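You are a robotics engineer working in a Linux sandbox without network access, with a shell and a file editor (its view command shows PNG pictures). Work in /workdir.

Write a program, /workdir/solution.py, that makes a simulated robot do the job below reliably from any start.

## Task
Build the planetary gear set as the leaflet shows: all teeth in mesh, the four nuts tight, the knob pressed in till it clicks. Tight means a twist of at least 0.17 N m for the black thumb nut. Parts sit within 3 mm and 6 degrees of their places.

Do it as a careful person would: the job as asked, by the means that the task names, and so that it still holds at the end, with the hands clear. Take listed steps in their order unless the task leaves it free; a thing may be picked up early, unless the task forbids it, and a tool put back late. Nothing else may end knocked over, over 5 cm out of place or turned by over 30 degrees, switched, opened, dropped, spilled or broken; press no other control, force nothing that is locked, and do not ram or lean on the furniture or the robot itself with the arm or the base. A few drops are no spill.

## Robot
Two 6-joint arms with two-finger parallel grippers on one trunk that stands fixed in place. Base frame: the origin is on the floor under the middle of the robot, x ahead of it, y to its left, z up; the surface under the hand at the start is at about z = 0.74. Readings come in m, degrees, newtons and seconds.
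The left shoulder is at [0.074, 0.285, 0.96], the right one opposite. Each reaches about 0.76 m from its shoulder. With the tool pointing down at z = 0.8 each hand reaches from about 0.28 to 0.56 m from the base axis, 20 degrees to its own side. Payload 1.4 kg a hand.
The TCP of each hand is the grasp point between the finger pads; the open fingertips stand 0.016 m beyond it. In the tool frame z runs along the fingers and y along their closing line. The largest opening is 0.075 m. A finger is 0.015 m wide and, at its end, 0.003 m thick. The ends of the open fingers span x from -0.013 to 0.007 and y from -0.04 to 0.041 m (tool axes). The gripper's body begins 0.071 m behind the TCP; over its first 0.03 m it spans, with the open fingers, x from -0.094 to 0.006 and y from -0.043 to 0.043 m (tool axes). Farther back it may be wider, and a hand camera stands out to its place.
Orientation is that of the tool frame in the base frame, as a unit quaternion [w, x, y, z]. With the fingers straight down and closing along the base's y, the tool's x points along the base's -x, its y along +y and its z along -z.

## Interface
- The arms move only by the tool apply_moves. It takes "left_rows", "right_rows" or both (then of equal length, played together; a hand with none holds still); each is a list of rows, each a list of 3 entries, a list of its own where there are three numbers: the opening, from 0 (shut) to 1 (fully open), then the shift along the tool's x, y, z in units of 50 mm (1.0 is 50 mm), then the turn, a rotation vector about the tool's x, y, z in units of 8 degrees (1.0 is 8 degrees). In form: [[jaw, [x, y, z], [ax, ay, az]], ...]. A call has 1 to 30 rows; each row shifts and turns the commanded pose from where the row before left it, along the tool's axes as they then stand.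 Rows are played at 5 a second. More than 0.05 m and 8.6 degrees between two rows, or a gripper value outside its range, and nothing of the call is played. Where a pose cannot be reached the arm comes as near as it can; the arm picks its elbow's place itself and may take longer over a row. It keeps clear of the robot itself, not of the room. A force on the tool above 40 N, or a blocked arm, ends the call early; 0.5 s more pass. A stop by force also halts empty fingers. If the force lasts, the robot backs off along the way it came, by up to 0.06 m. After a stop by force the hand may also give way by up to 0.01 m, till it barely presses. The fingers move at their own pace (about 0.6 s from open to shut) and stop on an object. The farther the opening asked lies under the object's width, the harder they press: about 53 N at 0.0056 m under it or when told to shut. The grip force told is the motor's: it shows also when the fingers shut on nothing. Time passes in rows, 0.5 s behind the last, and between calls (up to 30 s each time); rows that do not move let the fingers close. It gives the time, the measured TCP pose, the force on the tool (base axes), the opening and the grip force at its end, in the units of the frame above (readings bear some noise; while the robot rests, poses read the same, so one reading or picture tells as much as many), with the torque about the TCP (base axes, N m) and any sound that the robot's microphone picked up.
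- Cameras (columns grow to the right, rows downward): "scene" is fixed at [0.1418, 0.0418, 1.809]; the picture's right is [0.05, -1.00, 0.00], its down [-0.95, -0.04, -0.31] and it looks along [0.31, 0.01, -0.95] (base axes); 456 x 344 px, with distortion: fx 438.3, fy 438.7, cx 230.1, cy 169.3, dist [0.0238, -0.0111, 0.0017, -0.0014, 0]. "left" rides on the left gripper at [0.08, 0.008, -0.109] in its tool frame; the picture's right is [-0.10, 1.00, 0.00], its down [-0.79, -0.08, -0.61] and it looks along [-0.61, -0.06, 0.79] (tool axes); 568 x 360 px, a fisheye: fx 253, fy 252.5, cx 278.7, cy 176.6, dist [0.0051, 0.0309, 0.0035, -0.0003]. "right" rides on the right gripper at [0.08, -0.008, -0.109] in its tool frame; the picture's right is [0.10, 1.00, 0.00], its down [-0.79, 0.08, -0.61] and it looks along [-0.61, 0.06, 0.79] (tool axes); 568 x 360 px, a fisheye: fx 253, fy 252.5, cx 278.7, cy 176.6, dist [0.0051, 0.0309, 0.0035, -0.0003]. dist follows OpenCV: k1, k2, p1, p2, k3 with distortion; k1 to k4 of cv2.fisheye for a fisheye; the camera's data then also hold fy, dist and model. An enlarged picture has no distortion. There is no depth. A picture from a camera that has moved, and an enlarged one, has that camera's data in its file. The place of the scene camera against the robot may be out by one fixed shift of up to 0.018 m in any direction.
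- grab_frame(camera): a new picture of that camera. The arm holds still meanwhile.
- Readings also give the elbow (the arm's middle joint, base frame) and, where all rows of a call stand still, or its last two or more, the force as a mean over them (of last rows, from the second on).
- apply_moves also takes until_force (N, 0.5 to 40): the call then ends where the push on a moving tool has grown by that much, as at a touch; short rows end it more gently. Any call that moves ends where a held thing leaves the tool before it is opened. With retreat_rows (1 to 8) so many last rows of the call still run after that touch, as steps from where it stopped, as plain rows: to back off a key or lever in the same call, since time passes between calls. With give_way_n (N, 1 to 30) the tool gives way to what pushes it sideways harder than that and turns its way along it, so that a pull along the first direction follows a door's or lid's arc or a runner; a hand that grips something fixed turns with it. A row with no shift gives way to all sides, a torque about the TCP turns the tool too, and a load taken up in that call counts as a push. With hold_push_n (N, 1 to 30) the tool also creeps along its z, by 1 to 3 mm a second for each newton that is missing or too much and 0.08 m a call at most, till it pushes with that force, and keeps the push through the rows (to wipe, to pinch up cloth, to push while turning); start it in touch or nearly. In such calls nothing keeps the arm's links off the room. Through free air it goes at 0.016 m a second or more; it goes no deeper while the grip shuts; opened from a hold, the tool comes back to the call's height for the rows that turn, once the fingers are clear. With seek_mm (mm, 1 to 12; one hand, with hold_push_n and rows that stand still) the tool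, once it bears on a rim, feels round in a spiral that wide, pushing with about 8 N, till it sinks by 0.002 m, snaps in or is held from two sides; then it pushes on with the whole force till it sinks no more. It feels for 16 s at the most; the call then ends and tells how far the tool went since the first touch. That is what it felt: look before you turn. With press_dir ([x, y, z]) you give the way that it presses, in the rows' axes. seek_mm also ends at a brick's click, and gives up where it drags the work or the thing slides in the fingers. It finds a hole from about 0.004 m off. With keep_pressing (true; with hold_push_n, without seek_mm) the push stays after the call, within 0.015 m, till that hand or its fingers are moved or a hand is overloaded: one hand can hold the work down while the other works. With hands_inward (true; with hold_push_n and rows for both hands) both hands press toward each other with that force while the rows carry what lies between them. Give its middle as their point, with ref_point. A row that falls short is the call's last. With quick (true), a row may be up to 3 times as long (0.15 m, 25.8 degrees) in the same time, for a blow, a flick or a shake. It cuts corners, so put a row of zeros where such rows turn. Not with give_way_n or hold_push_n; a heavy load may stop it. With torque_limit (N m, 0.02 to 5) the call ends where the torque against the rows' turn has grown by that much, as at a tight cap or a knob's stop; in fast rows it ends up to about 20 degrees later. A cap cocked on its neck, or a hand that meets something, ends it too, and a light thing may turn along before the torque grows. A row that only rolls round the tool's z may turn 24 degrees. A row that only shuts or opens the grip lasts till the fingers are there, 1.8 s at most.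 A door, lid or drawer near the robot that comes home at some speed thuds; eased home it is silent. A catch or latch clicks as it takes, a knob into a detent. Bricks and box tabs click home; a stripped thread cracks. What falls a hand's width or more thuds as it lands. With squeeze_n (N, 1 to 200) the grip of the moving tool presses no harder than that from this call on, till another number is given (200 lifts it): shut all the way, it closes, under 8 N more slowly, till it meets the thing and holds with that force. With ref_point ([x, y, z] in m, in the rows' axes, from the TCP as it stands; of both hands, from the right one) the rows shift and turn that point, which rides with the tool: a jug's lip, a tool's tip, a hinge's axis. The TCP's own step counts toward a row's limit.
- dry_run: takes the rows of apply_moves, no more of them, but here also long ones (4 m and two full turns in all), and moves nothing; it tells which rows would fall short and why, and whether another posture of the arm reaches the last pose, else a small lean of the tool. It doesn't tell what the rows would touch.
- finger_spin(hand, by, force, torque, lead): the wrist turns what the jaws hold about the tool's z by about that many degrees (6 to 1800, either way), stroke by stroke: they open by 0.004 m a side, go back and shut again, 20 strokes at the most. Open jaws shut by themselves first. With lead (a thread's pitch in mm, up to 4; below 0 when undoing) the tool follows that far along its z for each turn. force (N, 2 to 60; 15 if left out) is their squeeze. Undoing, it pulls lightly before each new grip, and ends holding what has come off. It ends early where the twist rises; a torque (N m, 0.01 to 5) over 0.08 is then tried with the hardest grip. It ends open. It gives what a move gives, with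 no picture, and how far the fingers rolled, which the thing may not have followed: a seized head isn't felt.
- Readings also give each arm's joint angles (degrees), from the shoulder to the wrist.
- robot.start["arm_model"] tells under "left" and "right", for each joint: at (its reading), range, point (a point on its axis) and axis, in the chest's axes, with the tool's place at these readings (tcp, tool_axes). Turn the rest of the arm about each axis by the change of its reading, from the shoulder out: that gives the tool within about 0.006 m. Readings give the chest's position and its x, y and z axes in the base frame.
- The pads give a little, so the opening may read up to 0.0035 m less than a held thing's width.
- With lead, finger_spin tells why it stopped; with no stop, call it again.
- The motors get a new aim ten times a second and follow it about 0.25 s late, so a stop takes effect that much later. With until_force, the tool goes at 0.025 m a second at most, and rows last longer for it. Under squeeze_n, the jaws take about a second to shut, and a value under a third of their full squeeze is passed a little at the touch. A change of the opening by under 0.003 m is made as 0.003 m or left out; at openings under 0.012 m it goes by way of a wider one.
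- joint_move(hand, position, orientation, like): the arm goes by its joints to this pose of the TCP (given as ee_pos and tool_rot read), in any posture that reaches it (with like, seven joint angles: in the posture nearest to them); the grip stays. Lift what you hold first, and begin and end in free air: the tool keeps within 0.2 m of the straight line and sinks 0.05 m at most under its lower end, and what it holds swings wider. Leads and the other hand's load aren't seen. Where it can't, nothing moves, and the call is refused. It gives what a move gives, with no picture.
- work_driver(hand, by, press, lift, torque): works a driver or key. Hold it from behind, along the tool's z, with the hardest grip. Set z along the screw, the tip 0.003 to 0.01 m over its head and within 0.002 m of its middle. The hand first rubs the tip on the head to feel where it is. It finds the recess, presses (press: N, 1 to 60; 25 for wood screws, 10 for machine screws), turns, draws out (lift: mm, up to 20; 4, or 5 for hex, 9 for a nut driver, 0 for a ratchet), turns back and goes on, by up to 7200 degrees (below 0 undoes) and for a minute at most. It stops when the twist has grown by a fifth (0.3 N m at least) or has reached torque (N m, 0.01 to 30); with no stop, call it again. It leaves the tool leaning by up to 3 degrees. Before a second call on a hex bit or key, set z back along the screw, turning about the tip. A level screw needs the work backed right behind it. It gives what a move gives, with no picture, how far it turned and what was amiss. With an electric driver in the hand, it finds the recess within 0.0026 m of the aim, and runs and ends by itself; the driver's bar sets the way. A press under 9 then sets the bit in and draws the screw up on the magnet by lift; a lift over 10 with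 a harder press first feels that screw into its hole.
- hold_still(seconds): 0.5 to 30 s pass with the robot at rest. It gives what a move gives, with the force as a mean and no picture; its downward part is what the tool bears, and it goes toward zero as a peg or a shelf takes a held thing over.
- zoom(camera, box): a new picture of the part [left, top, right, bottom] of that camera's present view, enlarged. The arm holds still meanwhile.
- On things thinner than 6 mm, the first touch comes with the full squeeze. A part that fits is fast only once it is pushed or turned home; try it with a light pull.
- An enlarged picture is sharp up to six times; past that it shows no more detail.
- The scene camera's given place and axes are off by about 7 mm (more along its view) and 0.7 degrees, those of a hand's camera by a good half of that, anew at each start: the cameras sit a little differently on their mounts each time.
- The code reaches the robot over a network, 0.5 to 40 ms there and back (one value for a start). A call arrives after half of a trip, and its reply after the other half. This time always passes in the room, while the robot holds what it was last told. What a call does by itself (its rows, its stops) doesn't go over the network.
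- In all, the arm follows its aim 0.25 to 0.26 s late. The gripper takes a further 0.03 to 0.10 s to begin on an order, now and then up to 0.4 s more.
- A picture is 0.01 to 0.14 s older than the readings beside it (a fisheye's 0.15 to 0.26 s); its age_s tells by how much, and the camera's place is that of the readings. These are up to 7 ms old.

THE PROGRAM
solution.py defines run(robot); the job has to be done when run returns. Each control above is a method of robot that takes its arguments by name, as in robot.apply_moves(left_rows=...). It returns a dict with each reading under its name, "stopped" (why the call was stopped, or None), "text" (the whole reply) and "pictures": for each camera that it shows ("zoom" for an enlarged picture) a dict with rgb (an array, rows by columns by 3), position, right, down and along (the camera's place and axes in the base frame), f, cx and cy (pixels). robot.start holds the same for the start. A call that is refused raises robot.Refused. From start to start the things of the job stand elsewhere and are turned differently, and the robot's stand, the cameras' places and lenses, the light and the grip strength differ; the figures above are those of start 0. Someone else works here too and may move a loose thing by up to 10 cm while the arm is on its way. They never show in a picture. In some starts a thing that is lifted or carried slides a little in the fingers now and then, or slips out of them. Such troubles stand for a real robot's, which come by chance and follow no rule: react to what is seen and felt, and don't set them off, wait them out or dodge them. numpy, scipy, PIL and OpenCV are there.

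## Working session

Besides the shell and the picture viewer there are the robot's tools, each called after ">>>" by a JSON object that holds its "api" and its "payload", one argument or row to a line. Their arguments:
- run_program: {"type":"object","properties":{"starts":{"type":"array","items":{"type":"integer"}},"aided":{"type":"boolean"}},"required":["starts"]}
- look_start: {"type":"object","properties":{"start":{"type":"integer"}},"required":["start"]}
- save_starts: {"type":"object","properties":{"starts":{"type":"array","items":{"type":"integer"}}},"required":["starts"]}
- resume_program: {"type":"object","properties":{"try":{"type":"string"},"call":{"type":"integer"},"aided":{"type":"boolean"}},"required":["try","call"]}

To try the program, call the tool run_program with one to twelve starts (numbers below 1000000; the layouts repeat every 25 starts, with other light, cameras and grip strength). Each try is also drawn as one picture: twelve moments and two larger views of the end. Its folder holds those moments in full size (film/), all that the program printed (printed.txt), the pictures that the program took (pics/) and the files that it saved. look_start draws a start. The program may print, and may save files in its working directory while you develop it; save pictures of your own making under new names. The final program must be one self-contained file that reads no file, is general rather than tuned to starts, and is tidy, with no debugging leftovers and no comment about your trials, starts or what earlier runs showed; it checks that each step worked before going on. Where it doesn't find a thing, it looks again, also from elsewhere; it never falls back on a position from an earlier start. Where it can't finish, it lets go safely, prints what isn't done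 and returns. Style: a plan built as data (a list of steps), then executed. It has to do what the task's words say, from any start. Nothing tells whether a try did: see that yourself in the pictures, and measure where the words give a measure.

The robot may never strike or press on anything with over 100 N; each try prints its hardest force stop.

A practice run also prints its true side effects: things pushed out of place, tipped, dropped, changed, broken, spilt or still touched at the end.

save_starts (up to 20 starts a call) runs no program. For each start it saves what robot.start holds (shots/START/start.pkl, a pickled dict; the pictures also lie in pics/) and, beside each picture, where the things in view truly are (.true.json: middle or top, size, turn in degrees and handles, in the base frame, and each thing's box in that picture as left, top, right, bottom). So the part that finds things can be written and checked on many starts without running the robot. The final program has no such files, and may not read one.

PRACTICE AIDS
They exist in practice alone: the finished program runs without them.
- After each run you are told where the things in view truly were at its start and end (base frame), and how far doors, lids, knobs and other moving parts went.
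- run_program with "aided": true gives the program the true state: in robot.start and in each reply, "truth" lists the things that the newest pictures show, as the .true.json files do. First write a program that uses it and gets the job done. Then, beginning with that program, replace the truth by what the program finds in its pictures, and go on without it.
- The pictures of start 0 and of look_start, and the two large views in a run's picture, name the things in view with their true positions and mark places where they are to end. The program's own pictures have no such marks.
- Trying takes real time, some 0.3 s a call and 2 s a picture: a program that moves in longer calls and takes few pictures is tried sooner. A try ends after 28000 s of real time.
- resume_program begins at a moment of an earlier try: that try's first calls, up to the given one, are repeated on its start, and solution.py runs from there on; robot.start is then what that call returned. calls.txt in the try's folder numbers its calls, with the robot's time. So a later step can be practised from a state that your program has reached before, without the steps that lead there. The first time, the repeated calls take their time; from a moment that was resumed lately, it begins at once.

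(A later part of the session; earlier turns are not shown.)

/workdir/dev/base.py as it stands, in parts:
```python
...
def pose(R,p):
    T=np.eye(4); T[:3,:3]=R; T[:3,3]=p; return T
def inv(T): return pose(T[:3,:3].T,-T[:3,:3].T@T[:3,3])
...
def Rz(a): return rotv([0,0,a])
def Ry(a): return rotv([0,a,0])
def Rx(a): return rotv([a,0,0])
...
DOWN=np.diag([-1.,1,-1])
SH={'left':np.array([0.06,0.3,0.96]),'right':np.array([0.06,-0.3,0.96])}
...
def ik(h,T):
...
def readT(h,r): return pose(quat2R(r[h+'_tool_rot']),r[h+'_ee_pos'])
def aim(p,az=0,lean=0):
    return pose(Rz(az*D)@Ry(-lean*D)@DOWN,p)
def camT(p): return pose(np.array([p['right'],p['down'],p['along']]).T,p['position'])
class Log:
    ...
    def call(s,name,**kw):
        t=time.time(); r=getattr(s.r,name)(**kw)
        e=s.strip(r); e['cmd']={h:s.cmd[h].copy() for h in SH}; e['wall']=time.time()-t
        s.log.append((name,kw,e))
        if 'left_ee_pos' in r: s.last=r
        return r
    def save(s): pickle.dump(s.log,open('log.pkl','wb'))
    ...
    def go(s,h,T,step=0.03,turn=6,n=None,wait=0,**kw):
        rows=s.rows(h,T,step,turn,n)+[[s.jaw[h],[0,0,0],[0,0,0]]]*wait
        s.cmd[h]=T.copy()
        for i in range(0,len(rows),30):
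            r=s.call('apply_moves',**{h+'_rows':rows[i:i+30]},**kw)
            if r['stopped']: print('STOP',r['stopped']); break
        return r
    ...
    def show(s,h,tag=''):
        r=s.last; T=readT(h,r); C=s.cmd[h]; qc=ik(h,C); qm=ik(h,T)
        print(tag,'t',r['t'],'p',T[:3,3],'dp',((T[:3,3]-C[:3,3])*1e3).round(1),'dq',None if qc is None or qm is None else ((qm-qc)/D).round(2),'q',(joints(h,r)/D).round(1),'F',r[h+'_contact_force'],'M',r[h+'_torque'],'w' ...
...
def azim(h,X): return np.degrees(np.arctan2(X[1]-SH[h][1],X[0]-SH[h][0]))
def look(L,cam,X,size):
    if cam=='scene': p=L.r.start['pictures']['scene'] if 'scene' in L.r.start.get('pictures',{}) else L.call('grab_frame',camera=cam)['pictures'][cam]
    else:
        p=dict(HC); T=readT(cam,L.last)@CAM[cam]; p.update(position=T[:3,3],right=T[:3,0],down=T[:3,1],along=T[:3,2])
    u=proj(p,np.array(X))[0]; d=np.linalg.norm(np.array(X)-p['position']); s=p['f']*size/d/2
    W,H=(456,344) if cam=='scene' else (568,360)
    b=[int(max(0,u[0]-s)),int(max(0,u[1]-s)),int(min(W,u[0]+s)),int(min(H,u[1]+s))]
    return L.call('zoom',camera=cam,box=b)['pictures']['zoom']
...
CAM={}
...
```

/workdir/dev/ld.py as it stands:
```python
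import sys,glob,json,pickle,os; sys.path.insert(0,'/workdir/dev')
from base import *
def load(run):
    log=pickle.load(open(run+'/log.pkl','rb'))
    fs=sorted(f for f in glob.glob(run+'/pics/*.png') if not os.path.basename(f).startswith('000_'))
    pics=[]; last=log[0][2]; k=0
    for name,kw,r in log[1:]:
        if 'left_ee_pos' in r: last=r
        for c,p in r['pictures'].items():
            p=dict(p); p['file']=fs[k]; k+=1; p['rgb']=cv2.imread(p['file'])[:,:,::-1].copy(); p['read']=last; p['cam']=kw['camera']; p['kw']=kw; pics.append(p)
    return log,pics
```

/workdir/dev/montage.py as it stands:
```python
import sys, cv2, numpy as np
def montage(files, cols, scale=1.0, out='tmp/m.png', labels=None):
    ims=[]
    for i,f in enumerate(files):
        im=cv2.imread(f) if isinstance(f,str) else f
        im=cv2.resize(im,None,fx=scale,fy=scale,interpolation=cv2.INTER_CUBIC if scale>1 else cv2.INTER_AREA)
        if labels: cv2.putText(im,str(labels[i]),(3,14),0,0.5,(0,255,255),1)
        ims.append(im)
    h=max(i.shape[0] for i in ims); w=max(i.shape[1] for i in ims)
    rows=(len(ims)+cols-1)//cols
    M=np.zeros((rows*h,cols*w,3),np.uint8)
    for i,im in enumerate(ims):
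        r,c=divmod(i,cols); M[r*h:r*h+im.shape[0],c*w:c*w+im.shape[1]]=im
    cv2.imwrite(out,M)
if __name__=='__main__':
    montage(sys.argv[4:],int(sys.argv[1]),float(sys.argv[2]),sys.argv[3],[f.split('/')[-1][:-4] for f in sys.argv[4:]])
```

View /workdir/tmp/m.png

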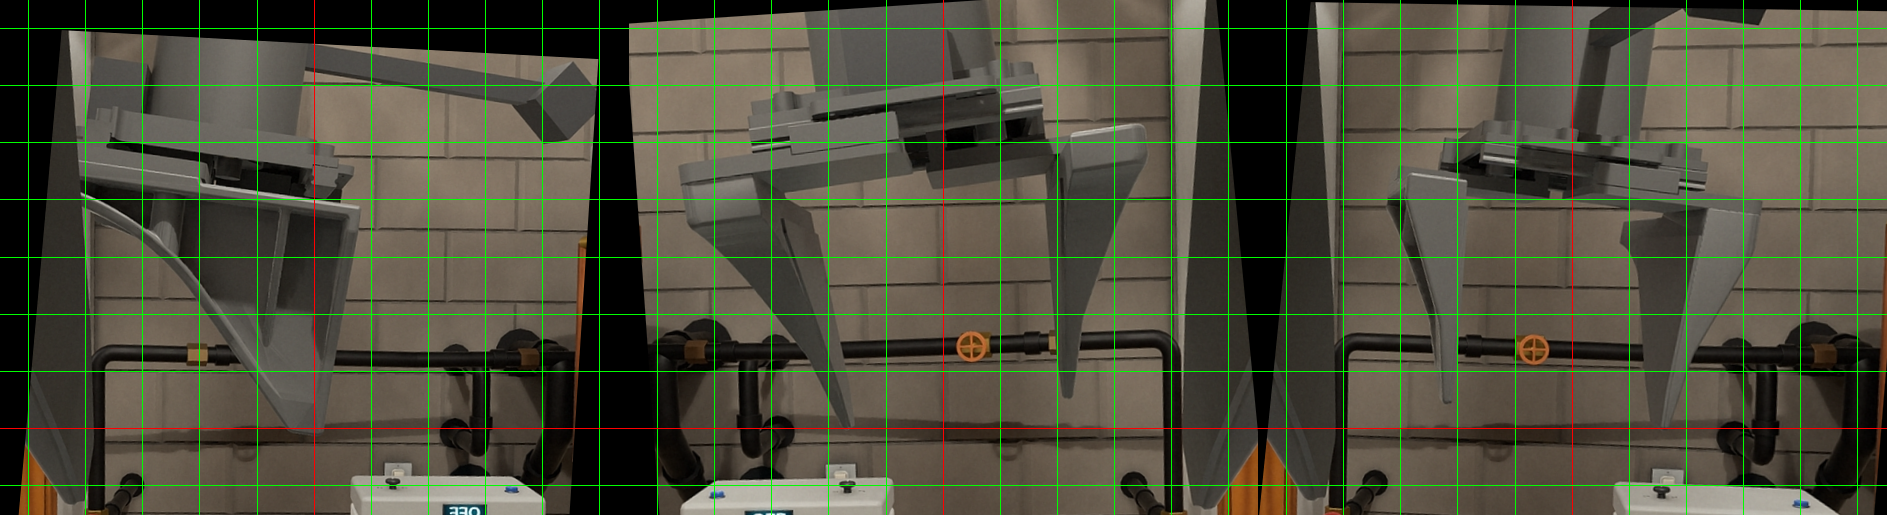

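```bash
cd /workdir
tail -3 runs/007_start0/calls.txt
cat dev/base.py > solution.py; cat >> solution.py <<'E'
def view(h,X,az,lean,dist,side=0,off=(0,0)):
    R=Rz(az*D)@Ry(-lean*D)@Rx(side*D)@DOWN
    C=CAM[h]; d=C[:3,:3]@np.array([off[0],-0.22+off[1],1]); d/=np.linalg.norm(d)
    return pose(R,np.array(X)-R@(C[:3,3]+d*dist))
def ok(h,T):
    q=ik(h,T)
    return q is not None and q[2]>32*D and abs(q[3])<85*D and abs(q[5])<112*D and abs(q[4])<70*D and q[1]>-20*D and q[2]<150*D
def run(robot):
    L=Log(robot); rng=np.random.default_rng(0)
    for h in SH:
        p=L.call('grab_frame',camera=h)['pictures'][h]; CAM[h]=inv(readT(h,L.last))@camT(p)
    B=np.array([0.408,0.03,0.76])
    park={'left':aim([0.30,0.36,0.96]),'right':aim([0.30,-0.32,0.98])}
    for h in SH:
        L.jaw[h]=1; T=park[h]; q=Rot.from_matrix(T[:3,:3]).as_quat()
        r=L.call('joint_move',hand=h,position=T[:3,3].tolist(),orientation=[q[3],q[0],q[1],q[2]]); L.cmd[h]=T.copy(); L.show(h,'jm')
    for h in SH:
        Ts=[]
        while len(Ts)<36:
            az=azim(h,B)+rng.uniform(-85,85)
            T=view(h,B,az,rng.uniform(-20,30),rng.uniform(0.21,0.32),rng.uniform(-20,20),rng.uniform(-0.15,0.05,2))
            if ok(h,T) and T[2,3]>0.835 and T[0,3]>0.25 and (T@CAM[h])[2,3]>0.85 and (T@CAM[h])[0,3]>0.2: Ts.append((az+rng.uniform(-30,30),T))
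        for _,T in sorted(Ts,key=lambda a:a[0]):
            L.go(h,T,wait=2); look(L,h,B,0.23)
        parts={'left':[([0.421,0.398,0.755],0.17,0.22),([0.445,0.22,0.755],0.09,0.19),([0.527,0.249,0.755],0.12,0.19),([0.508,0.169,0.76],0.065,0.18)],
               'right':[([0.459,-0.157,0.755],0.06,0.18),([0.479,-0.219,0.757],0.06,0.18),([0.555,-0.162,0.757],0.065,0.18)]}[h]
        for X,size,dist in parts:
            for da,lean in ((0,-15),(0,10),(0,30),(-50,10),(50,10)):
                for k in range(12):
                    T=view(h,X,azim(h,X)+da,lean+2*k,dist+0.004*k)
                    if ok(h,T) and T[2,3]>0.80:
                        if np.linalg.norm(T[:3,3]-L.cmd[h][:3,3])>0.03:
                            U=L.cmd[h].copy(); U[2,3]=max(U[2,3],0.84); L.go(h,U); U=T.copy(); U[2,3]=max(U[2,3],0.84); L.go(h,U)
                        L.go(h,T,wait=2); look(L,h,X,size); break
        U=L.cmd[h].copy(); U[2,3]=0.88; L.go(h,U); L.go(h,park[h])
    L.save()
E
```

```text
22 35.3 s apply_moves
23 36.8 s apply_moves
24 38.1 s apply_moves
```

>>> {"api": "resume_program", "payload": {
  "try": "runs/007_start0",
  "call": 24
}}

```text
start 0: the program ran to its end; ended at 310 s after 246 calls; force stops 0; side effects: none; picture: runs/008_start0/film.png
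truly, at the start (base frame, m): gear base middle [0.513, -0.01, 0.769], turned -9.0 degrees; ring gear middle [0.421, 0.398, 0.754], turned -142.0 degrees; sun gear middle [0.508, 0.169, 0.758], turned 133.0 degrees; cross bridge middle [0.527, 0.249, 0.751], turned 91.0 degrees; brass bushing middle [0.497, -0.128, 0.759], turned 106.0 degrees; planet gear middle [0.555, -0.162, 0.758], turned -90.0 degrees; brass bushing middle [0.598, -0.144, 0.753], turned 33.0 degrees; planet gear middle [0.582, -0.223, 0.758], turned -21.0 degrees; brass bushing middle [0.524, -0.392, 0.759], turned -174.0 degrees; planet gear middle [0.586, -0.298, 0.758], turned -154.0 degrees; brass bushing middle [0.479, -0.219, 0.759], turned 120.0 degrees; planet gear middle [0.569, -0.369, 0.758], turned 11.0 degrees; black thumb nut middle [0.459, -0.157, 0.753], turned 65.0 degrees; black thumb nut middle [0.444, -0.276, 0.753], turned 93.0 degrees; black thumb nut middle [0.497, -0.271, 0.753], turned -51.0 degrees; black thumb nut middle [0.481, -0.429, 0.75], turned 123.0 degrees
truly, at the end (base frame, m): gear base middle [0.408, 0.03, 0.769], turned 57.0 degrees; ring gear middle [0.421, 0.398, 0.754], turned -142.0 degrees; sun gear middle [0.508, 0.169, 0.758], turned 133.0 degrees; cross bridge middle [0.527, 0.249, 0.751], turned 91.0 degrees; brass bushing middle [0.497, -0.128, 0.759], turned 106.0 degrees; planet gear middle [0.555, -0.162, 0.758], turned -90.0 degrees; brass bushing middle [0.598, -0.144, 0.753], turned 33.0 degrees; planet gear middle [0.582, -0.223, 0.758], turned -21.0 degrees; brass bushing middle [0.524, -0.392, 0.759], turned -174.0 degrees; planet gear middle [0.586, -0.298, 0.758], turned -154.0 degrees; brass bushing middle [0.479, -0.219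, 0.759], turned 120.0 degrees; planet gear middle [0.569, -0.369, 0.758], turned 11.0 degrees; black thumb nut middle [0.459, -0.157, 0.753], turned 65.0 degrees; black thumb nut middle [0.444, -0.276, 0.753], turned 93.0 degrees; black thumb nut middle [0.497, -0.271, 0.753], turned -51.0 degrees; black thumb nut middle [0.481, -0.429, 0.75], turned 123.0 degrees
jm t 39.5 p [0.3022 0.3616 0.959 ] dp [ 2.2  1.6 -1. ] dq [-0.28  0.5  -0.29 -0.26 -0.81 -0.05] q [ 11.7   4.7 104.5  70.8  -0.8  11.8] F [1.1, 1.0, 0.4] M [0.05, 0.01, -0.01] w 0.0333 0.1
jm t 40.3 p [ 0.3013 -0.3202  0.9795] dp [ 1.3 -0.2 -0.5] dq [ 0.18  0.26 -0.16 -0.12  0.34  0.18] q [ -3.9   3.  101.6  75.4   0.3  -3.8] F [1.9, -0.2, 1.5] M [-0.02, 0.0, -0.01] w 0.075 0.1
```

```bash
cd /workdir; python3 - <<'E'
import sys; sys.path.insert(0,'/workdir/dev')
from ld import *
from montage import montage
log,pics=load('/workdir/runs/008_start0')
print(len(pics),[ (i,p['cam'][0]) for i,p in enumerate(pics) if i and pics[i-1]['cam']!=p['cam']])
idx=[i for i in list(range(38,58))+list(range(len(pics)-15,len(pics)))]
montage([pics[i]['rgb'][::-1,::-1,::-1].copy() for i in idx],7,0.47,'/workdir/tmp/m.png',idx)
E
```

```text
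109 [(1, 'r'), (2, 'l'), (58, 'r')]
```

View /workdir/tmp/m.png

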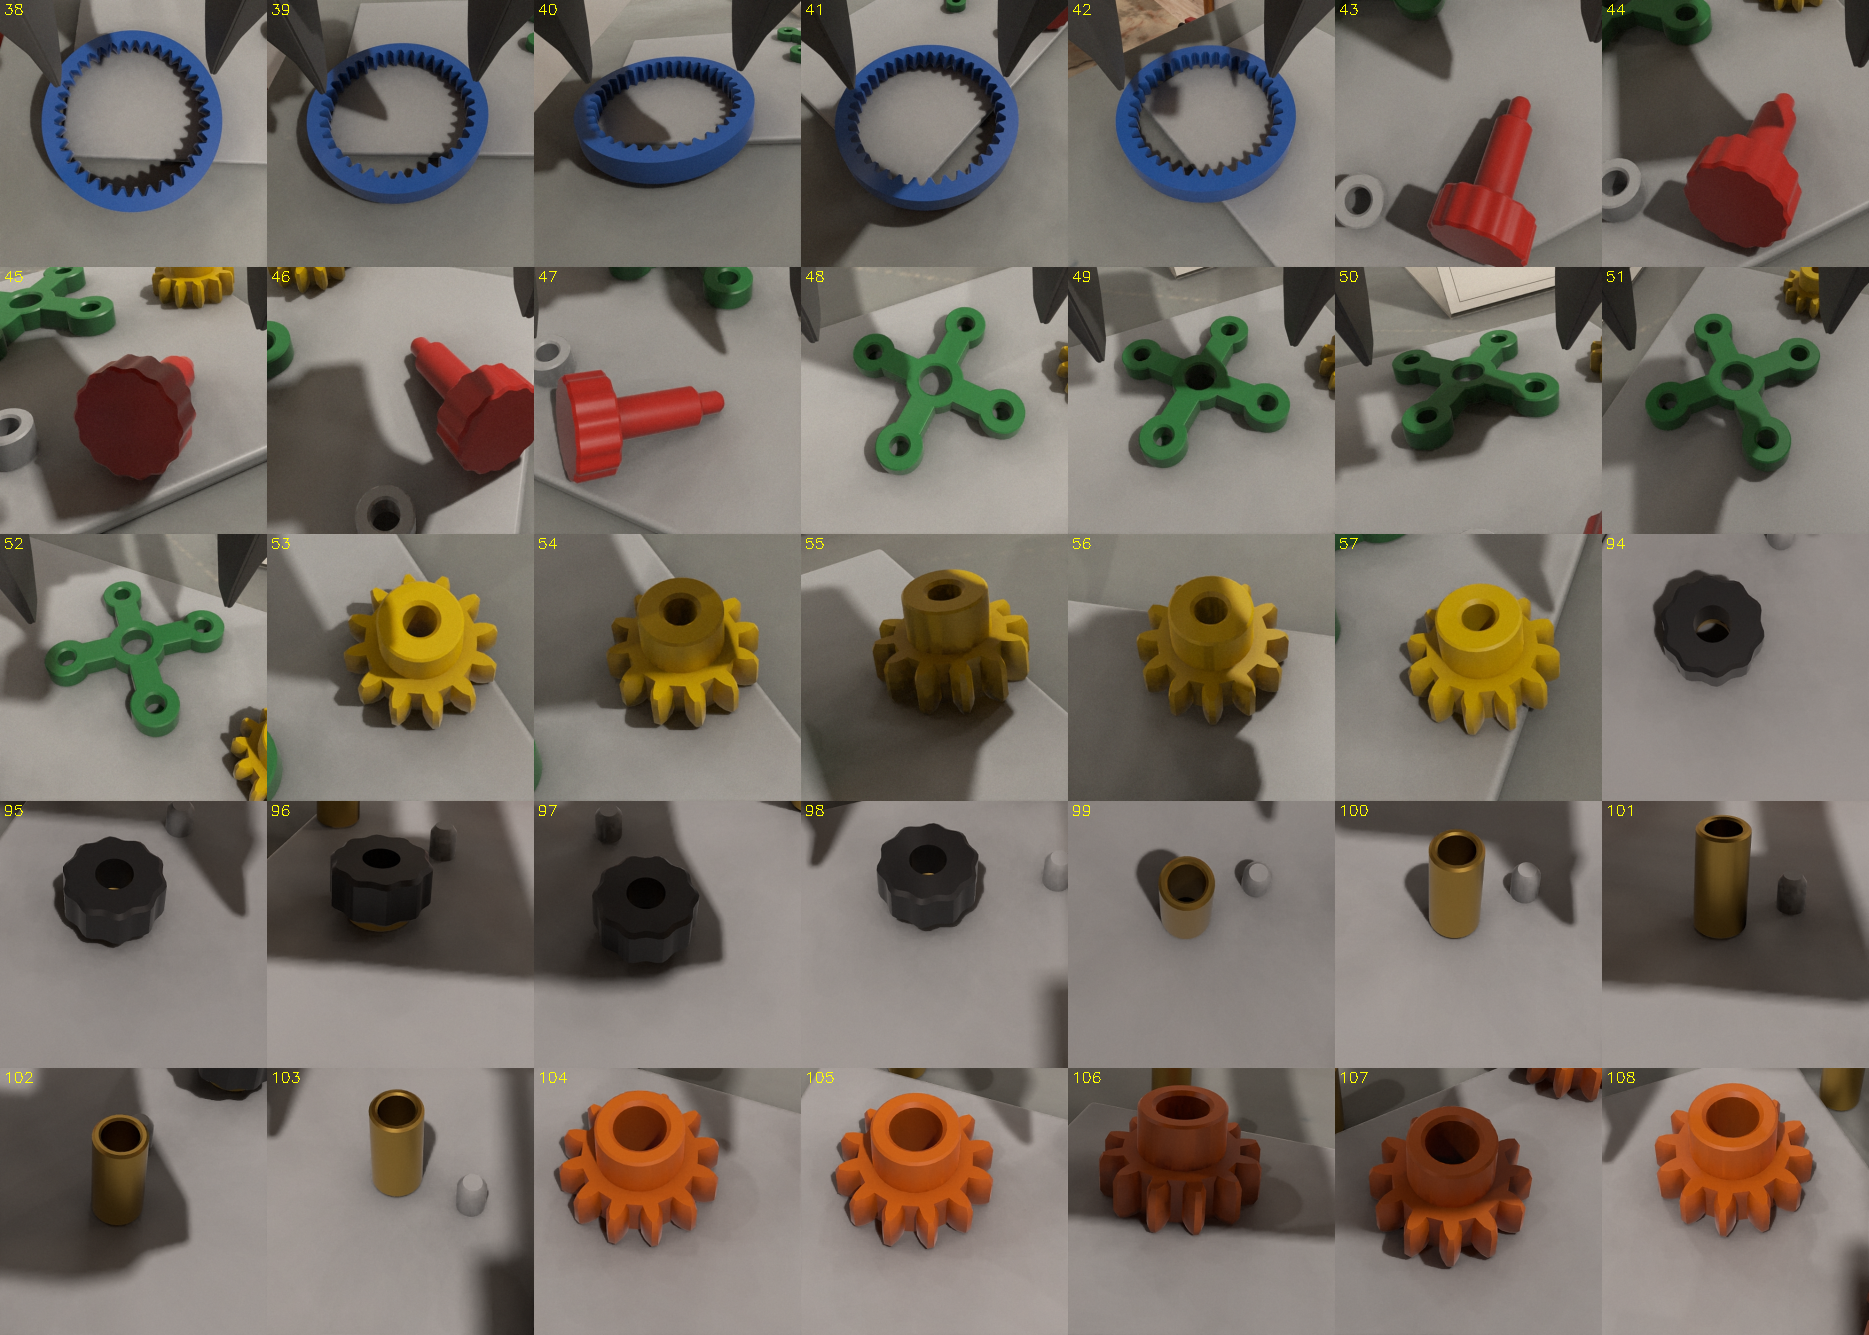

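```bash
mkdir -p /workdir/src; cd /workdir
cat > src/10_geometry.py <<'E'
"""Builds the planetary gear set of the leaflet with two soft arms and their hand cameras.

Every part is found by its colour, measured by fitting a solid model to enlarged
pictures, carried to the base, lined up there by sight and seated by touch.
"""
from dataclasses import dataclass, field

import cv2
import numpy as np
from scipy.spatial.transform import Rotation

DEG = np.pi / 180
MM = 1e-3
UP = np.array([0.0, 0.0, 1.0])


# ---------------------------------------------------------------- geometry

def rot(vector):
    return cv2.Rodrigues(np.array(vector, float).reshape(3))[0]


def rotvec(matrix):
    return Rotation.from_matrix(matrix).as_rotvec()


def rx(angle):
    c, s = np.cos(angle), np.sin(angle)
    return np.array([[1, 0, 0], [0, c, -s], [0, s, c]])


def ry(angle):
    c, s = np.cos(angle), np.sin(angle)
    return np.array([[c, 0, s], [0, 1, 0], [-s, 0, c]])


def rz(angle):
    c, s = np.cos(angle), np.sin(angle)
    return np.array([[c, -s, 0], [s, c, 0], [0, 0, 1]])


def pose(rotation=np.eye(3), position=(0, 0, 0)):
    out = np.eye(4)
    out[:3, :3], out[:3, 3] = rotation, position
    return out


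def inverse(frame):
    return pose(frame[:3, :3].T, -frame[:3, :3].T @ frame[:3, 3])


def carry(frame, points):
    return np.asarray(points) @ frame[:3, :3].T + frame[:3, 3]


def shifted(frame, offset):
    return pose(frame[:3, :3], frame[:3, 3] + offset)


def turned(frame, rotation, pivot):
    return pose(rotation @ frame[:3, :3], pivot + rotation @ (frame[:3, 3] - pivot))


def blend(first, second, share):
    turn = rotvec(second[:3, :3] @ first[:3, :3].T)
    return pose(rot(turn * share) @ first[:3, :3], first[:3, 3] + share * (second[:3, 3] - first[:3, 3]))


def norm(vectors):
    return np.linalg.norm(vectors, axis=-1)


def unit(vectors):
    return vectors / np.maximum(norm(vectors), 1e-12)[..., None]


def angle_between(first, second):
    return float(np.arccos(np.clip(unit(first) @ unit(second), -1, 1)))


def swing(first, second):
    """The least rotation that takes one direction into another."""
    axis = np.cross(first, second)
    if norm(axis) < 1e-9:
        axis = np.cross(first, [0.6, 0.8, 0.1])
    return rot(unit(axis) * angle_between(first, second))


def heading(vector):
    return float(np.arctan2(vector[1], vector[0]))


def flat(angle):
    return np.array([np.cos(angle), np.sin(angle), 0.0])


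def wrap(angle, period=2 * np.pi):
    return (angle + period / 2) % period - period / 2


def tilt(frame):
    return angle_between(frame[:3, 2], UP)


def spin(frame):
    """The turn of a part about its own axis, once it is stood upright."""
    return heading(swing(frame[:3, 2], UP) @ frame[:3, 0])


E
cat > src/20_shapes.py <<'E'
# ---------------------------------------------------------------- solid models (sizes in mm)

def circle(radius, count):
    angles = np.arange(count) * 2 * np.pi / count
    return np.c_[np.cos(angles), np.sin(angles)] * np.reshape(radius, (-1, 1))


def lobed(radius, depth, lobes, count):
    return circle(radius - depth / 2 * (1 - np.cos(np.arange(count) * 2 * np.pi * lobes / count)), count)


def toothed(flank, teeth, narrow=1.0):
    """An outline with a tooth on the x axis; flank lists (radius, half width) from root to tip."""
    radii, widths = np.array(flank, float).T
    half = np.arcsin(widths / radii) * narrow
    angles = (np.r_[-half, half[::-1]] + np.arange(teeth)[:, None] * 2 * np.pi / teeth).ravel()
    return np.c_[np.cos(angles), np.sin(angles)] * np.tile(np.r_[radii, radii[::-1]], teeth)[:, None]


def oblong(half_x, half_y, count=32):
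    corners = np.array([[1, -1], [1, 1], [-1, 1], [-1, -1], [1, -1]]) * [half_x, half_y]
    return np.vstack([np.linspace(a, b, count // 4, endpoint=False) for a, b in zip(corners, corners[1:])])


class Piece:
    """A solid between an outer and an inner stack of outlines, each given as (height, outline or radius)."""

    def __init__(self, colour, outer, inner=None, count=32, at=(0, 0), edges=True):
        self.colour, self.at = colour, np.array([at[0], at[1], 0.0]) * MM
        inner = inner or [(outer[0][0], 0.01), (outer[-1][0], 0.01)]
        stacks = [[(z, circle(r, count) if np.isscalar(r) else r) for z, r in s] for s in (outer, inner)]
        self.low, self.high = outer[0][0] * MM, outer[-1][0] * MM
        self.radius = max(norm(outline).max() for _, outline in stacks[0]) * MM
        self.outer, self.inner = (self.tabulate(stack) for stack in stacks)
        loop = stacks[0] + stacks[1][::-1]
        self.mesh = np.array([np.c_[outline, np.full(len(outline), z)] for z, outline in loop]) * MM + self.at
        self.edges = self.trace() if edges else None

    def tabulate(self, stack):
        heights = np.array([z for z, _ in stack]) + np.arange(len(stack)) * 1e-6
        table = []
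        for z in (self.low + (np.arange(48) + 0.5) / 48 * (self.high - self.low)) / MM:
            k = np.clip(np.searchsorted(heights, z), 1, len(stack) - 1)
            share = (z - heights[k - 1]) / (heights[k] - heights[k - 1])
            line = stack[k - 1][1] * (1 - share) + stack[k][1] * share
            table.append(np.interp((np.arange(720) + 0.5) * np.pi / 360 - np.pi, np.arctan2(line[:, 1], line[:, 0]),
                                   norm(line), period=2 * np.pi))
        return np.array(table) * MM

    def trace(self):
        """Sample points on the mesh edges, with tangent, both face normals and the length they stand for."""
        here = self.mesh
        beside, above = np.roll(here, -1, 1), np.roll(here, -1, 0)
        faces = unit(np.cross(beside - above, np.roll(above, -1, 1) - here))
        start = np.vstack([here.reshape(-1, 3)] * 2)
        end = np.vstack([beside.reshape(-1, 3), above.reshape(-1, 3)])
        first = np.vstack([faces.reshape(-1, 3)] * 2)
        second = np.vstack([np.roll(faces, 1, 0).reshape(-1, 3), np.roll(faces, 1, 1).reshape(-1, 3)])
        length = norm(end - start)
        keep = (length > 0.05 * MM) & ((first * second).sum(1) < 0.9999)
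        parts = np.where(keep, np.ceil(length / (0.7 * MM + self.radius / 40)), 0).astype(int)
        index = np.repeat(np.arange(len(start)), parts)
        share = (np.arange(len(index)) - np.repeat(np.cumsum(parts) - parts, parts) + 0.5) / parts[index]
        along = (end - start)[index]
        return (start[index] + along * share[:, None], unit(along), first[index], second[index],
                length[index] / parts[index])

    def contains(self, points):
        local = points - self.at
        level = (local[..., 2] - self.low) / (self.high - self.low)
        row = np.clip((level * 48).astype(int), 0, 47)
        column = ((np.arctan2(local[..., 1], local[..., 0]) + np.pi) * 360 / np.pi).astype(int) % 720
        radius = np.hypot(local[..., 0], local[..., 1])
        return (level >= 0) & (level <= 1) & (radius < self.outer[row, column]) & (radius > self.inner[row, column])

    def hit(self, eye, rays):
        """How far each ray goes until it meets the piece."""
        start = eye - self.at
        square = (rays[:, :2] ** 2).sum(1) + 1e-12
        middle = -(rays[:, :2] @ start[:2]) / square
        half = np.sqrt(np.maximum(middle ** 2 - (start[:2] @ start[:2] - self.radius ** 2) / square, 0))
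        slab = (np.array([[self.low], [self.high]]) - start[2]) / (rays[:, 2] + 1e-12)
        near = np.maximum(np.maximum(middle - half, slab.min(0)), 0)
        far = np.minimum(middle + half, slab.max(0))
        distance = np.full(len(rays), np.inf)
        some = np.flatnonzero(far > near)
        if len(some):
            steps = near[some, None] + (far - near)[some, None] * (np.arange(20) + 0.3) / 20
            inside = self.contains(eye + rays[some, None] * steps[..., None])
            distance[some] = np.where(inside, steps, np.inf).min(1)
        return distance


@dataclass
class Shape:
    """A part's model. Its frame has z along the axis and the origin in the underside."""
    name: str
    colour: str
    pieces: list
    period: float = 0.0

    def __post_init__(self):
        points = np.vstack([piece.mesh.reshape(-1, 3) for piece in self.pieces])
        self.height, self.radius = points[:, 2].max(), norm(points[:, :2]).max()
        self.middle = UP * self.height / 2
        self.size = np.hypot(2 * self.radius, self.height)
        self.points = points[np.unique(np.round(points / (self.size / 16)), axis=0, return_index=True)[1]]


def gear_shape(name, colour, hub, bore, p):
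    flank = [(p['root'], p['w0']), (p['mid'], p['w1']), ((p['mid'] + p['tip']) / 2, p['w2']), (p['tip'], p['w3'])]
    full, ridge = toothed(flank, 12), toothed(flank, 12, p['narrow'])
    return Shape(name, colour, [Piece(
        colour, [(0, ridge), (p['ch'], full), (p['h'] - p['ch2'], full), (p['h'], toothed(flank, 12, p['narrow2'])), (p['h'], toothed([(hub, w) for w in (2.2, 1.6, 1.0, 0.4)], 12)),
                 (24 - p['c'], toothed([(hub, w) for w in (2.2, 1.6, 1.0, 0.4)], 12)), (24, toothed([(hub - p['c'], w) for w in (2.2, 1.6, 1.0, 0.4)], 12))],
        [(z, toothed([(r, r * w) for w in (0.22, 0.16, 0.1, 0.04)], 12)) for z, r in ((0, bore), (24 - p['cb'], bore), (24, bore + p['cb']))])], 30 * DEG)


PAR = dict(
    gear=dict(root=14.0, mid=17.0, tip=20.7, w0=2.2, w1=2.3, w2=1.7, w3=0.8, narrow=0.4, narrow2=0.4, ch=2.5, ch2=2.5, h=12, c=0.5, cb=0.8, hub=10, bore=6.3),
    bushing=dict(r=6, ri=4.3, c=0.6, ci=0.6),
    nut=dict(r=12, depth=1.4, boss=6.5, z0=5, c=0.8, bore=4.2),
    knob=dict(r=16, depth=1.4, c=0.8, tip=4, z1=8, shaft=6, z2=35, z3=49, ct=1.2, cs=0.6),
    ring=dict(r=66, c=0.5, root=57.7, tip=51.5, w0=1.0, w1=3.7, ch=2.5, narrow=1.2),
    bridge=dict(r=9.5, rc=11, hole=4.4, holec=7, w=5, c=0.5, cb=0.8, d=36),
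    base=dict(h=12, ri=67, ro=72, hr=3, rs=4, top=59, ct=1.2, pin=4, hp=12, d=36, c=0.5),
)


def make(name):
    p = PAR[name if name not in ('planet', 'sun') else 'gear']
    if name == 'planet':
        return gear_shape('planet', 'orange', p['hub'], p['bore'], p)
    if name == 'sun':
        return gear_shape('sun', 'yellow', p.get('shub', 11), p.get('sbore', 4.3), p)
    if name == 'bushing':
        r, c = p['r'], p['c']
        return Shape(name, 'brass', [Piece('brass', [(0, r - c), (c, r), (26 - c, r), (26, r - c)],
                                           [(0, p['ri'] + p['ci']), (p['ci'], p['ri']), (26 - p['ci'], p['ri']), (26, p['ri'] + p['ci'])], 40)])
    if name == 'nut':
        a, b = lobed(p['r'], p['depth'], 10, 60), lobed(p['r'] - p['c'], p['depth'], 10, 60)
        return Shape(name, 'black', [Piece('black', [(p['z0'], b), (p['z0'] + p['c'], a), (15 - p['c'], a), (15, b)], [(p['z0'], p['bore']), (15, p['bore'])], 60),
                                     Piece('brass', [(0, p['boss']), (p['z0'], p['boss'])], [(0, p['bore']), (p['z0'], p['bore'])])], 36 * DEG)
    if name == 'knob':
        n = p.get('n', 14)
        a, b = lobed(p['r'], p['depth'], n, 6 * n), lobed(p['r'] - p['c'], p['depth'], n, 6 * n)
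        return Shape(name, 'red', [Piece('red', [(p['z2'], b), (p['z2'] + p['c'], a), (p['z3'] - p['c'], a), (p['z3'], b)], count=6 * n),
                                   Piece('red', [(0, p['tip'] - p['ct']), (p['ct'], p['tip']), (p['z1'], p['tip']), (p['z1'], p['shaft'] - p['cs']), (p['z1'] + p['cs'], p['shaft']), (p['z2'], p['shaft'])])], 360 / n * DEG)
    if name == 'ring':
        flank = [(p['tip'], p['w1']), (p['root'], p['w0'])]
        full, ridge = toothed(flank, 36), toothed(flank, 36, p['narrow'])
        r, c = p['r'], p['c']
        return Shape(name, 'blue', [Piece('blue', [(z, toothed([(q, q * 0.0654), (q, q * 0.0218)], 36)) for z, q in ((0, r - c), (c, r), (16 - c, r), (16, r - c))], [(0, full), (16 - p['ch'], full), (16, ridge)])], 10 * DEG)
    if name == 'bridge':
        def boss(r, hole, at):
            return Piece('green', [(0, r - p['c']), (p['c'], r), (10 - p['c'], r), (10, r - p['c'])], [(0, hole), (10 - p['cb'], hole), (10, hole + p['cb'])], at=at)
        spots = [p['d'] * flat(k * np.pi / 2)[:2] for k in range(4)]
        arms = [Piece('green', [(0, oblong(*s)), (10, oblong(*s))], at=a * 0.52) for a, s in zip(spots, [(10, p['w']), (p['w'], 10)] * 2)]
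        return Shape(name, 'green', [boss(p['rc'], p['holec'], (0, 0))] + [boss(p['r'], p['hole'], a) for a in spots] + arms, 90 * DEG)
    if name == 'base':
        h = p['h']
        plate = Piece('grey', [(0, oblong(75, 75, 64)), (h - p['c'], oblong(75, 75, 64)), (h, oblong(75 - p['c'], 75 - p['c'], 64))], count=64)
        rim = Piece('black', [(h, p['ro']), (h + p['hr'], p['ro'])], [(h, p['ri']), (h + p['hr'], p['ri'])], 120)
        studs = [Piece('steel', [(h, p['rs']), (p['top'] - p['ct'], p['rs']), (p['top'], p['rs'] - p['ct'])], count=24, at=p['d'] * flat((k + 0.5) * np.pi / 2)[:2]) for k in range(4)]
        pin = Piece('steel', [(h, p['pin']), (h + p['hp'] - p['ct'], p['pin']), (h + p['hp'], p['pin'] - p['ct'])], count=24)
        return Shape(name, 'black', [plate, rim, pin] + studs, 90 * DEG)


E
cat > src/30_vision.py <<'E'
# ---------------------------------------------------------------- pictures and model fitting

CHROMA = {"blue": (0.15, 0.28, 0.57), "orange": (0.62, 0.27, 0.11), "yellow": (0.54, 0.42, 0.04),
          "brass": (0.48, 0.36, 0.16), "green": (0.21, 0.52, 0.27), "red": (0.68, 0.17, 0.15)}


def likeness(rgb, colour):
    """0 to 1: how much of a part's colour there is in each pixel, whatever its brightness."""
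    total = rgb.sum(-1, keepdims=True)
    chroma = (rgb - total / 3) / (total + 12)
    wanted = np.array(CHROMA[colour], np.float32) - np.float32(1 / 3)
    along = chroma @ (wanted / (wanted @ wanted))
    across = norm(chroma - along[..., None] * wanted) / norm(wanted)
    return np.clip(along, 0, 1) * np.exp(-(across / (0.1 + 0.25 * np.clip(along, 0, 2))) ** 2)


class View:
    """A picture with its lens and its camera's pose."""

    def __init__(self, picture, frame):
        self.rgb, self.frame = np.asarray(picture["rgb"], np.float32), frame
        self.focal = np.array([picture["f"], picture.get("fy", picture["f"])])
        self.centre = np.array([picture["cx"], picture["cy"]])
        self.bend = np.array(picture["dist"]) if picture.get("model") == "fisheye" else None
        self.blurs = {}

    @property
    def eye(self):
        return self.frame[:3, 3]

    def stretch(self, angle):
        return angle * (1 + np.polyval(np.r_[self.bend[::-1], 0], angle ** 2))

    def project(self, points):
        local = (np.asarray(points) - self.eye) @ self.frame[:3, :3]
        if self.bend is None:
            return self.centre + self.focal * local[..., :2] / np.maximum(local[..., 2:], 1e-4)
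        radius = norm(local[..., :2])[..., None] + 1e-12
        angle = np.minimum(np.arctan2(radius, local[..., 2:]), 1.6)
        return self.centre + self.focal * local[..., :2] / radius * self.stretch(angle)

    def rays(self, pixels):
        plane = (np.asarray(pixels, float) - self.centre) / self.focal
        radius = norm(plane)[..., None] + 1e-12
        angles = np.linspace(0, 1.6, 400)
        angle = np.arctan(radius) if self.bend is None else np.interp(radius, self.stretch(angles), angles)
        return np.concatenate([plane / radius * np.sin(angle), np.cos(angle)], -1) @ self.frame[:3, :3].T

    def on_level(self, pixels, height):
        rays = self.rays(pixels)
        return self.eye + rays * ((height - self.eye[2]) / np.minimum(rays[..., 2:], -0.02))

    def covers(self, pixels, margin=2):
        return ((pixels >= margin) & (pixels < np.array(self.rgb.shape[1::-1]) - 1 - margin)).all(-1)

    def sample(self, pixels, blur):
        if blur not in self.blurs:
            self.blurs[blur] = cv2.GaussianBlur(self.rgb, (0, 0), blur)
        grid = np.asarray(pixels, np.float32)
        return cv2.remap(self.blurs[blur], grid[..., 0], grid[..., 1], cv2.INTER_LINEAR, borderMode=cv2.BORDER_REPLICATE)


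def first_hits(eye, rays, things):
    """The distance along each ray to the nearest of the things, and the colour there."""
    distance, colour = np.full(len(rays), np.inf), np.full(len(rays), "none", "U8")
    for shape, frame in things:
        local_eye, local_rays = carry(inverse(frame), eye), rays @ frame[:3, :3]
        for piece in shape.pieces:
            found = piece.hit(local_eye, local_rays)
            colour[found < distance] = piece.colour
            distance = np.minimum(distance, found)
    return distance, colour


def visible_edges(view, shape, frame, others, limit=700):
    """Edge points of a model that the camera sees, with their direction and the colours on both sides."""
    eye = carry(inverse(frame), view.eye)
    found = []
    for piece in shape.pieces:
        if piece.edges is None:
            continue
        points, tangents, first, second, lengths = piece.edges
        sight = unit(points - eye)
        a, b = (first * sight).sum(1) < 0, (second * sight).sum(1) < 0
        outline = a != b
        keep = outline | (a & b & ((first * second).sum(1) < 0.8))
        side = np.cross(tangents[keep], sight[keep])
        outward = unit(side) * np.where(((first + second)[keep] * side).sum(1) < 0, -1, 1)[:, None]
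        found.append((points[keep], outward, outline[keep], lengths[keep] * norm(side), np.full(keep.sum(), piece.colour, "U8")))
    points, outward, outline, lengths, colour = (np.concatenate(column) for column in zip(*found))
    some = np.flatnonzero(view.covers(view.project(carry(frame, points)), 4))
    if len(some) > 2 * limit:
        some = some[np.linspace(0, len(some) - 1, 2 * limit).astype(int)]
    sight = carry(frame, points[some] + outward[some] * outline[some, None] * 0.4 * MM) - view.eye
    distance, behind = first_hits(view.eye, unit(sight), [(shape, frame), *others])
    seen = distance > norm(sight) - 1.2 * MM
    behind = np.where(outline[some], behind, colour[some])[seen]
    some = some[seen]
    return points[some], outward[some], lengths[some], colour[some], behind


class Profiles:
    """The picture's edge strength across each visible model edge."""

    def __init__(self, view, shape, frame, others, reach):
        self.view = view
        self.points, outward, lengths, colour, behind = visible_edges(view, shape, frame, others)
        self.count = len(self.points)
        if self.count < 5:
            return
        self.pixels = view.project(carry(frame, self.points))
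        across = view.project(carry(frame, self.points + outward * 0.1 * MM)) - self.pixels
        self.normals, self.scale = unit(across), norm(across) / (0.1 * MM)
        self.step = max(0.75, round(reach * np.median(self.scale) / 14 * 2) / 2)
        self.offsets = np.arange(-18, 19) * self.step
        line = self.pixels[:, None] + self.normals[:, None] * self.offsets[:, None]
        aside = self.normals[:, None, ::-1] * [1, -1] * 1.5
        rgb = sum(view.sample(line + k * aside, max(0.8, self.step * 0.8)) for k in (-1, 0, 1)) / 3
        self.slope = norm(np.roll(rgb, -1, 1) - np.roll(rgb, 1, 1))
        inner, outer = np.roll(rgb, 3, 1), np.roll(rgb, -3, 1)
        level = (inner + outer).mean(-1) / 2 + 20
        strength = np.sqrt(np.clip((self.slope - 2) / level, 0, 1))
        self.sure = (colour != behind) & np.isin(colour, [*CHROMA, "black"])
        for name in set(colour[self.sure]):
            rows = self.sure & (colour == name)
            if name == "black":
                drop = np.log((outer[rows].mean(-1) + 8) / (inner[rows].mean(-1) + 8)) / 0.6
                drop *= np.clip(2 * (rgb[rows].mean(-1).min(1, keepdims=True) + 12) / (inner[rows].mean(-1) + 12) - 0.5, 0, 1)
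            else:
                drop = (likeness(inner[rows], name) - likeness(outer[rows], name)) / 0.5
            strength[rows] *= np.clip(drop, 0, 1)
        peak = (self.slope >= np.roll(self.slope, 1, 1)) & (self.slope > np.roll(self.slope, -1, 1))
        peak[:, :3] = peak[:, -3:] = False
        self.strength = strength * peak * view.covers(line)
        before, after = np.roll(self.slope, 1, 1), np.roll(self.slope, -1, 1)
        self.places = self.offsets + self.step * 0.5 * (after - before) / np.maximum(2 * self.slope - before - after, 1e-6)
        self.weights = lengths / lengths.mean() * np.where(self.sure, 1.0, 0.4)

    def match(self, frame, width):
        """Each point's distance in pixels to the likeliest picture edge, and that edge's strength."""
        moved = ((self.view.project(carry(frame, self.points)) - self.pixels) * self.normals).sum(1)
        gaps = self.places - moved[:, None]
        votes = self.strength * np.exp(-0.5 * (gaps / np.maximum(width * self.scale, 0.8)[:, None]) ** 2)
        best = np.arange(self.count), votes.argmax(1)
        return gaps[best], np.minimum(votes[best] / 0.35, 1)

    def jacobian(self, frame, pivot):
        world = carry(frame, self.points)
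        here = self.view.project(world)
        slope = np.stack([((self.view.project(world + axis * 1e-5) - here) * self.normals).sum(1) / 1e-5 for axis in np.eye(3)], 1)
        return np.hstack([slope, np.cross(world - pivot, slope)])


@dataclass
class Fit:
    frame: np.ndarray
    score: float = 0.0
    seen: float = 0.0
    information: np.ndarray = field(default_factory=lambda: np.zeros((6, 6)))


def fit_shape(views, shape, guess, others=(), reaches=(4, 2, 1, 0.6), shift=20 * MM, turn=30 * DEG, prior=None):
    """Refines a part's pose until its edges lie on those of the pictures.

    reaches: how far, in mm, each pass looks for edges. shift and turn: how far the pose may stray from
    the prior, for all axes or for each. The score is the share of the outline that was matched.
    """
    prior = guess if prior is None else prior
    stiffness = np.r_[np.ones(3) / shift, np.ones(3) / turn] ** 2
    fit = Fit(guess)
    for reach in reaches:
        sets = [Profiles(view, shape, fit.frame, others, reach * MM) for view in views]
        sets = [edges for edges in sets if edges.count >= 5]
        if not sets:
            return Fit(fit.frame)
        for width in reach * MM * np.array([0.6, 0.45, 0.3, 0.2]):
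            pivot = carry(fit.frame, shape.middle)
            stray = np.r_[pivot - carry(prior, shape.middle), rotvec(fit.frame[:3, :3] @ prior[:3, :3].T)]
            fit.information, pull = np.zeros((6, 6)), -stiffness * stray
            for edges in sets:
                gaps, votes = edges.match(fit.frame, width)
                jacobian = edges.jacobian(fit.frame, pivot)
                weights = edges.weights * votes / (8 * np.maximum(width * edges.scale, 0.8) ** 2)
                fit.information += jacobian.T @ (jacobian * weights[:, None])
                pull += jacobian.T @ (weights * gaps)
            step = np.linalg.solve(fit.information + np.diag(stiffness), pull)
            fit.frame = shifted(turned(fit.frame, rot(step[3:]), pivot), step[:3])
    votes = np.concatenate([edges.match(fit.frame, 0.2 * MM)[1] for edges in sets])
    weights = np.concatenate([edges.weights * np.where(edges.sure, 1.0, 0.25) for edges in sets])
    fit.score, fit.seen = float(votes @ weights / weights.sum()), float(weights.sum())
    return fit


E
cat > dev/lib.py <<'E'
import glob,sys,os,pickle,json,time
for _f in sorted(glob.glob('/workdir/src/*.py')): exec(compile(open(_f).read(),_f,'exec'))
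np.set_printoptions(precision=4,suppress=True,linewidth=170)
sys.path.insert(0,'/workdir/dev')
from montage import montage
def camT(p): return pose(np.array([p['right'],p['down'],p['along']]).T,p['position'])
def ortho(T):
    u,_,v=np.linalg.svd(T[:3,:3]); return pose(u@v,T[:3,3])
def draw(view,things,others=(),scale=1,flip=True,text=None):
    im=np.clip(view.rgb[:,:,::-1]*1.2,0,255).astype(np.uint8).copy()
    im=cv2.resize(im,None,fx=scale,fy=scale,interpolation=cv2.INTER_CUBIC)
    for k,(shape,frame) in enumerate(things):
        oth=[t for j,t in enumerate(things) if j!=k]+list(others)
        P,o,l,c,b=visible_edges(view,shape,frame,oth,3000)
        for u,s in zip((view.project(carry(frame,P))+0.5)*scale-0.5,c!=b):
            cv2.circle(im,(int(u[0]*16),int(u[1]*16)),12,(0,255,0) if s else (255,255,0),-1,cv2.LINE_AA,4)
    im=im[::-1,::-1].copy() if flip else im
    if text: cv2.putText(im,text,(3,im.shape[0]-8),0,0.55,(0,255,255),1,cv2.LINE_AA)
    return im
E
cat > dev/t_shapes.py <<'E'
from lib import *
import ld
log,pics=ld.load('/workdir/runs/008_start0')
sets=dict(ring=(range(38,43),[0.421,0.398,0.746]),knob=(range(43,48),None),bridge=(range(48,53),[0.527,0.249,0.746]),sun=(range(53,58),[0.508,0.169,0.746]),nut=(range(94,99),[0.459,-0.157,0.746]),bushing=(range(99,104),[0.479,-0.219,0.746]),planet=(range(104,109),[0.555,-0.162,0.746]))
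def blobc(v,shape):
    if shape.colour=='black': m=(cv2.GaussianBlur(v.rgb.mean(-1),(0,0),2)<50)
    else: m=likeness(cv2.GaussianBlur(v.rgb,(0,0),2),shape.colour)>0.4
    n,l,s,c=cv2.connectedComponentsWithStats(m.astype(np.uint8)); k=1+np.argmax(s[1:,4]/(1+(norm(c[1:]-284)/150)**4))
    return s[k,:2]+s[k,2:4]/2
if __name__=='__main__':
  res={}; ims=[]
  for name,(idx,X) in sets.items():
    shape=make(name)
    for i in idx:
        v=View(pics[i],ortho(camT(pics[i]))); t=time.time()
        c=v.on_level(blobc(v,shape),0.746+min(shape.height/2,0.013))
        if name=='knob': Rs=[rz(a*DEG)@ry(-75*DEG)@rz(b*DEG) for a in range(-60,21,20) for b in (0,13)]
        else: Rs=[rz(a*shape.period/4) for a in range(4 if shape.period else 1)] if name!='bridge' else [rz(a*DEG) for a in range(0,90,10)]
        f=max((fit_shape([v],shape,pose(R,c-R@shape.middle),reaches=(8,5,3,2,1,0.6) if shape.size>0.045 else (4,3,2,1,0.6),turn=10*DEG) for R in Rs),key=lambda f:f.score)
        res[i]=(name,f.frame); print(name,i,round(f.score,2),f.frame[:3,3],round(tilt(f.frame)/DEG,1),round(spin(f.frame)/DEG,1),round((time.time()-t)/len(Rs),2))
        if i-idx[0] in (1,2) or name=='knob' and i==47: ims.append(draw(v,[(shape,f.frame)]))
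  pickle.dump(res,open('/workdir/tmp/shapefits.pkl','wb'))
  montage(ims,5,0.66,'/workdir/tmp/m.png')
E
cd dev; python3 t_shapes.py
```

```text
ring 38 0.5 [0.4235 0.3995 0.7435] 21.9 6.6 0.16
ring 39 0.14 [0.4257 0.3996 0.7451] 6.2 0.6 0.14
ring 40 0.1 [0.4287 0.4005 0.743 ] 6.8 3.9 0.14
ring 41 0.11 [0.4277 0.3998 0.7409] 4.5 5.8 0.14
ring 42 0.32 [0.4266 0.3997 0.7476] 4.2 -1.7 0.14
knob 43 0.53 [0.4436 0.2011 0.7692] 79.4 -30.5 0.1
knob 44 0.69 [0.4415 0.2014 0.7653] 80.1 -21.3 0.1
knob 45 0.56 [0.4385 0.2027 0.7637] 76.3 -47.6 0.09
knob 46 0.6 [0.4428 0.2061 0.767 ] 79.9 -20.2 0.09
knob 47 0.49 [0.4434 0.1987 0.7667] 83.8 -28.7 0.1
bridge 48 0.35 [0.5309 0.2477 0.7497] 3.0 51.1 0.16
bridge 49 0.1 [0.5422 0.2457 0.7125] 9.2 32.6 0.16
bridge 50 0.14 [0.5424 0.2292 0.7455] 6.0 73.7 0.17
bridge 51 0.29 [0.5278 0.2456 0.7524] 1.1 51.0 0.18
bridge 52 0.27 [0.5298 0.2482 0.7525] 2.2 51.9 0.18
sun 53 0.43 [0.5136 0.1602 0.7443] 4.1 17.7 0.16
sun 54 0.48 [0.5141 0.161  0.7459] 3.9 17.4 0.15
sun 55 0.54 [0.5146 0.1609 0.7514] 5.0 -13.8 0.15
sun 56 0.45 [0.5087 0.1577 0.7451] 3.8 17.3 0.15
sun 57 0.52 [0.5154 0.168  0.7452] 3.7 17.8 0.15
nut 94 0.48 [ 0.4606 -0.1509  0.7535] 1.3 30.1 0.08
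nut 95 0.61 [ 0.4538 -0.1547  0.7629] 2.5 29.0 0.07
nut 96 0.73 [ 0.4562 -0.1533  0.759 ] 2.1 31.0 0.07
nut 97 0.51 [ 0.4599 -0.1516  0.7539] 2.0 31.3 0.07
nut 98 0.6 [ 0.4581 -0.1553  0.7619] 1.5 -2.7 0.07
bushing 99 0.67 [ 0.4824 -0.2148  0.7512] 1.6 -0.6 0.08
bushing 100 0.85 [ 0.4799 -0.2155  0.7574] 2.4 1.4 0.08
bushing 101 0.95 [ 0.4781 -0.2158  0.7574] 2.5 8.7 0.08
bushing 102 0.82 [ 0.4801 -0.2153  0.7545] 1.7 -3.1 0.08
bushing 103 0.81 [ 0.4805 -0.2142  0.7562] 2.6 -0.3 0.08
planet 104 0.32 [ 0.5574 -0.1535  0.7574] 4.2 33.1 0.13
planet 105 0.34 [ 0.5557 -0.1555  0.7583] 4.5 3.6 0.13
planet 106 0.43 [ 0.558  -0.1555  0.7568] 5.5 2.9 0.12
planet 107 0.37 [ 0.559  -0.1589  0.7541] 4.1 32.3 0.12
planet 108 0.32 [ 0.5575 -0.1562  0.7585] 6.4 32.0 0.12
```

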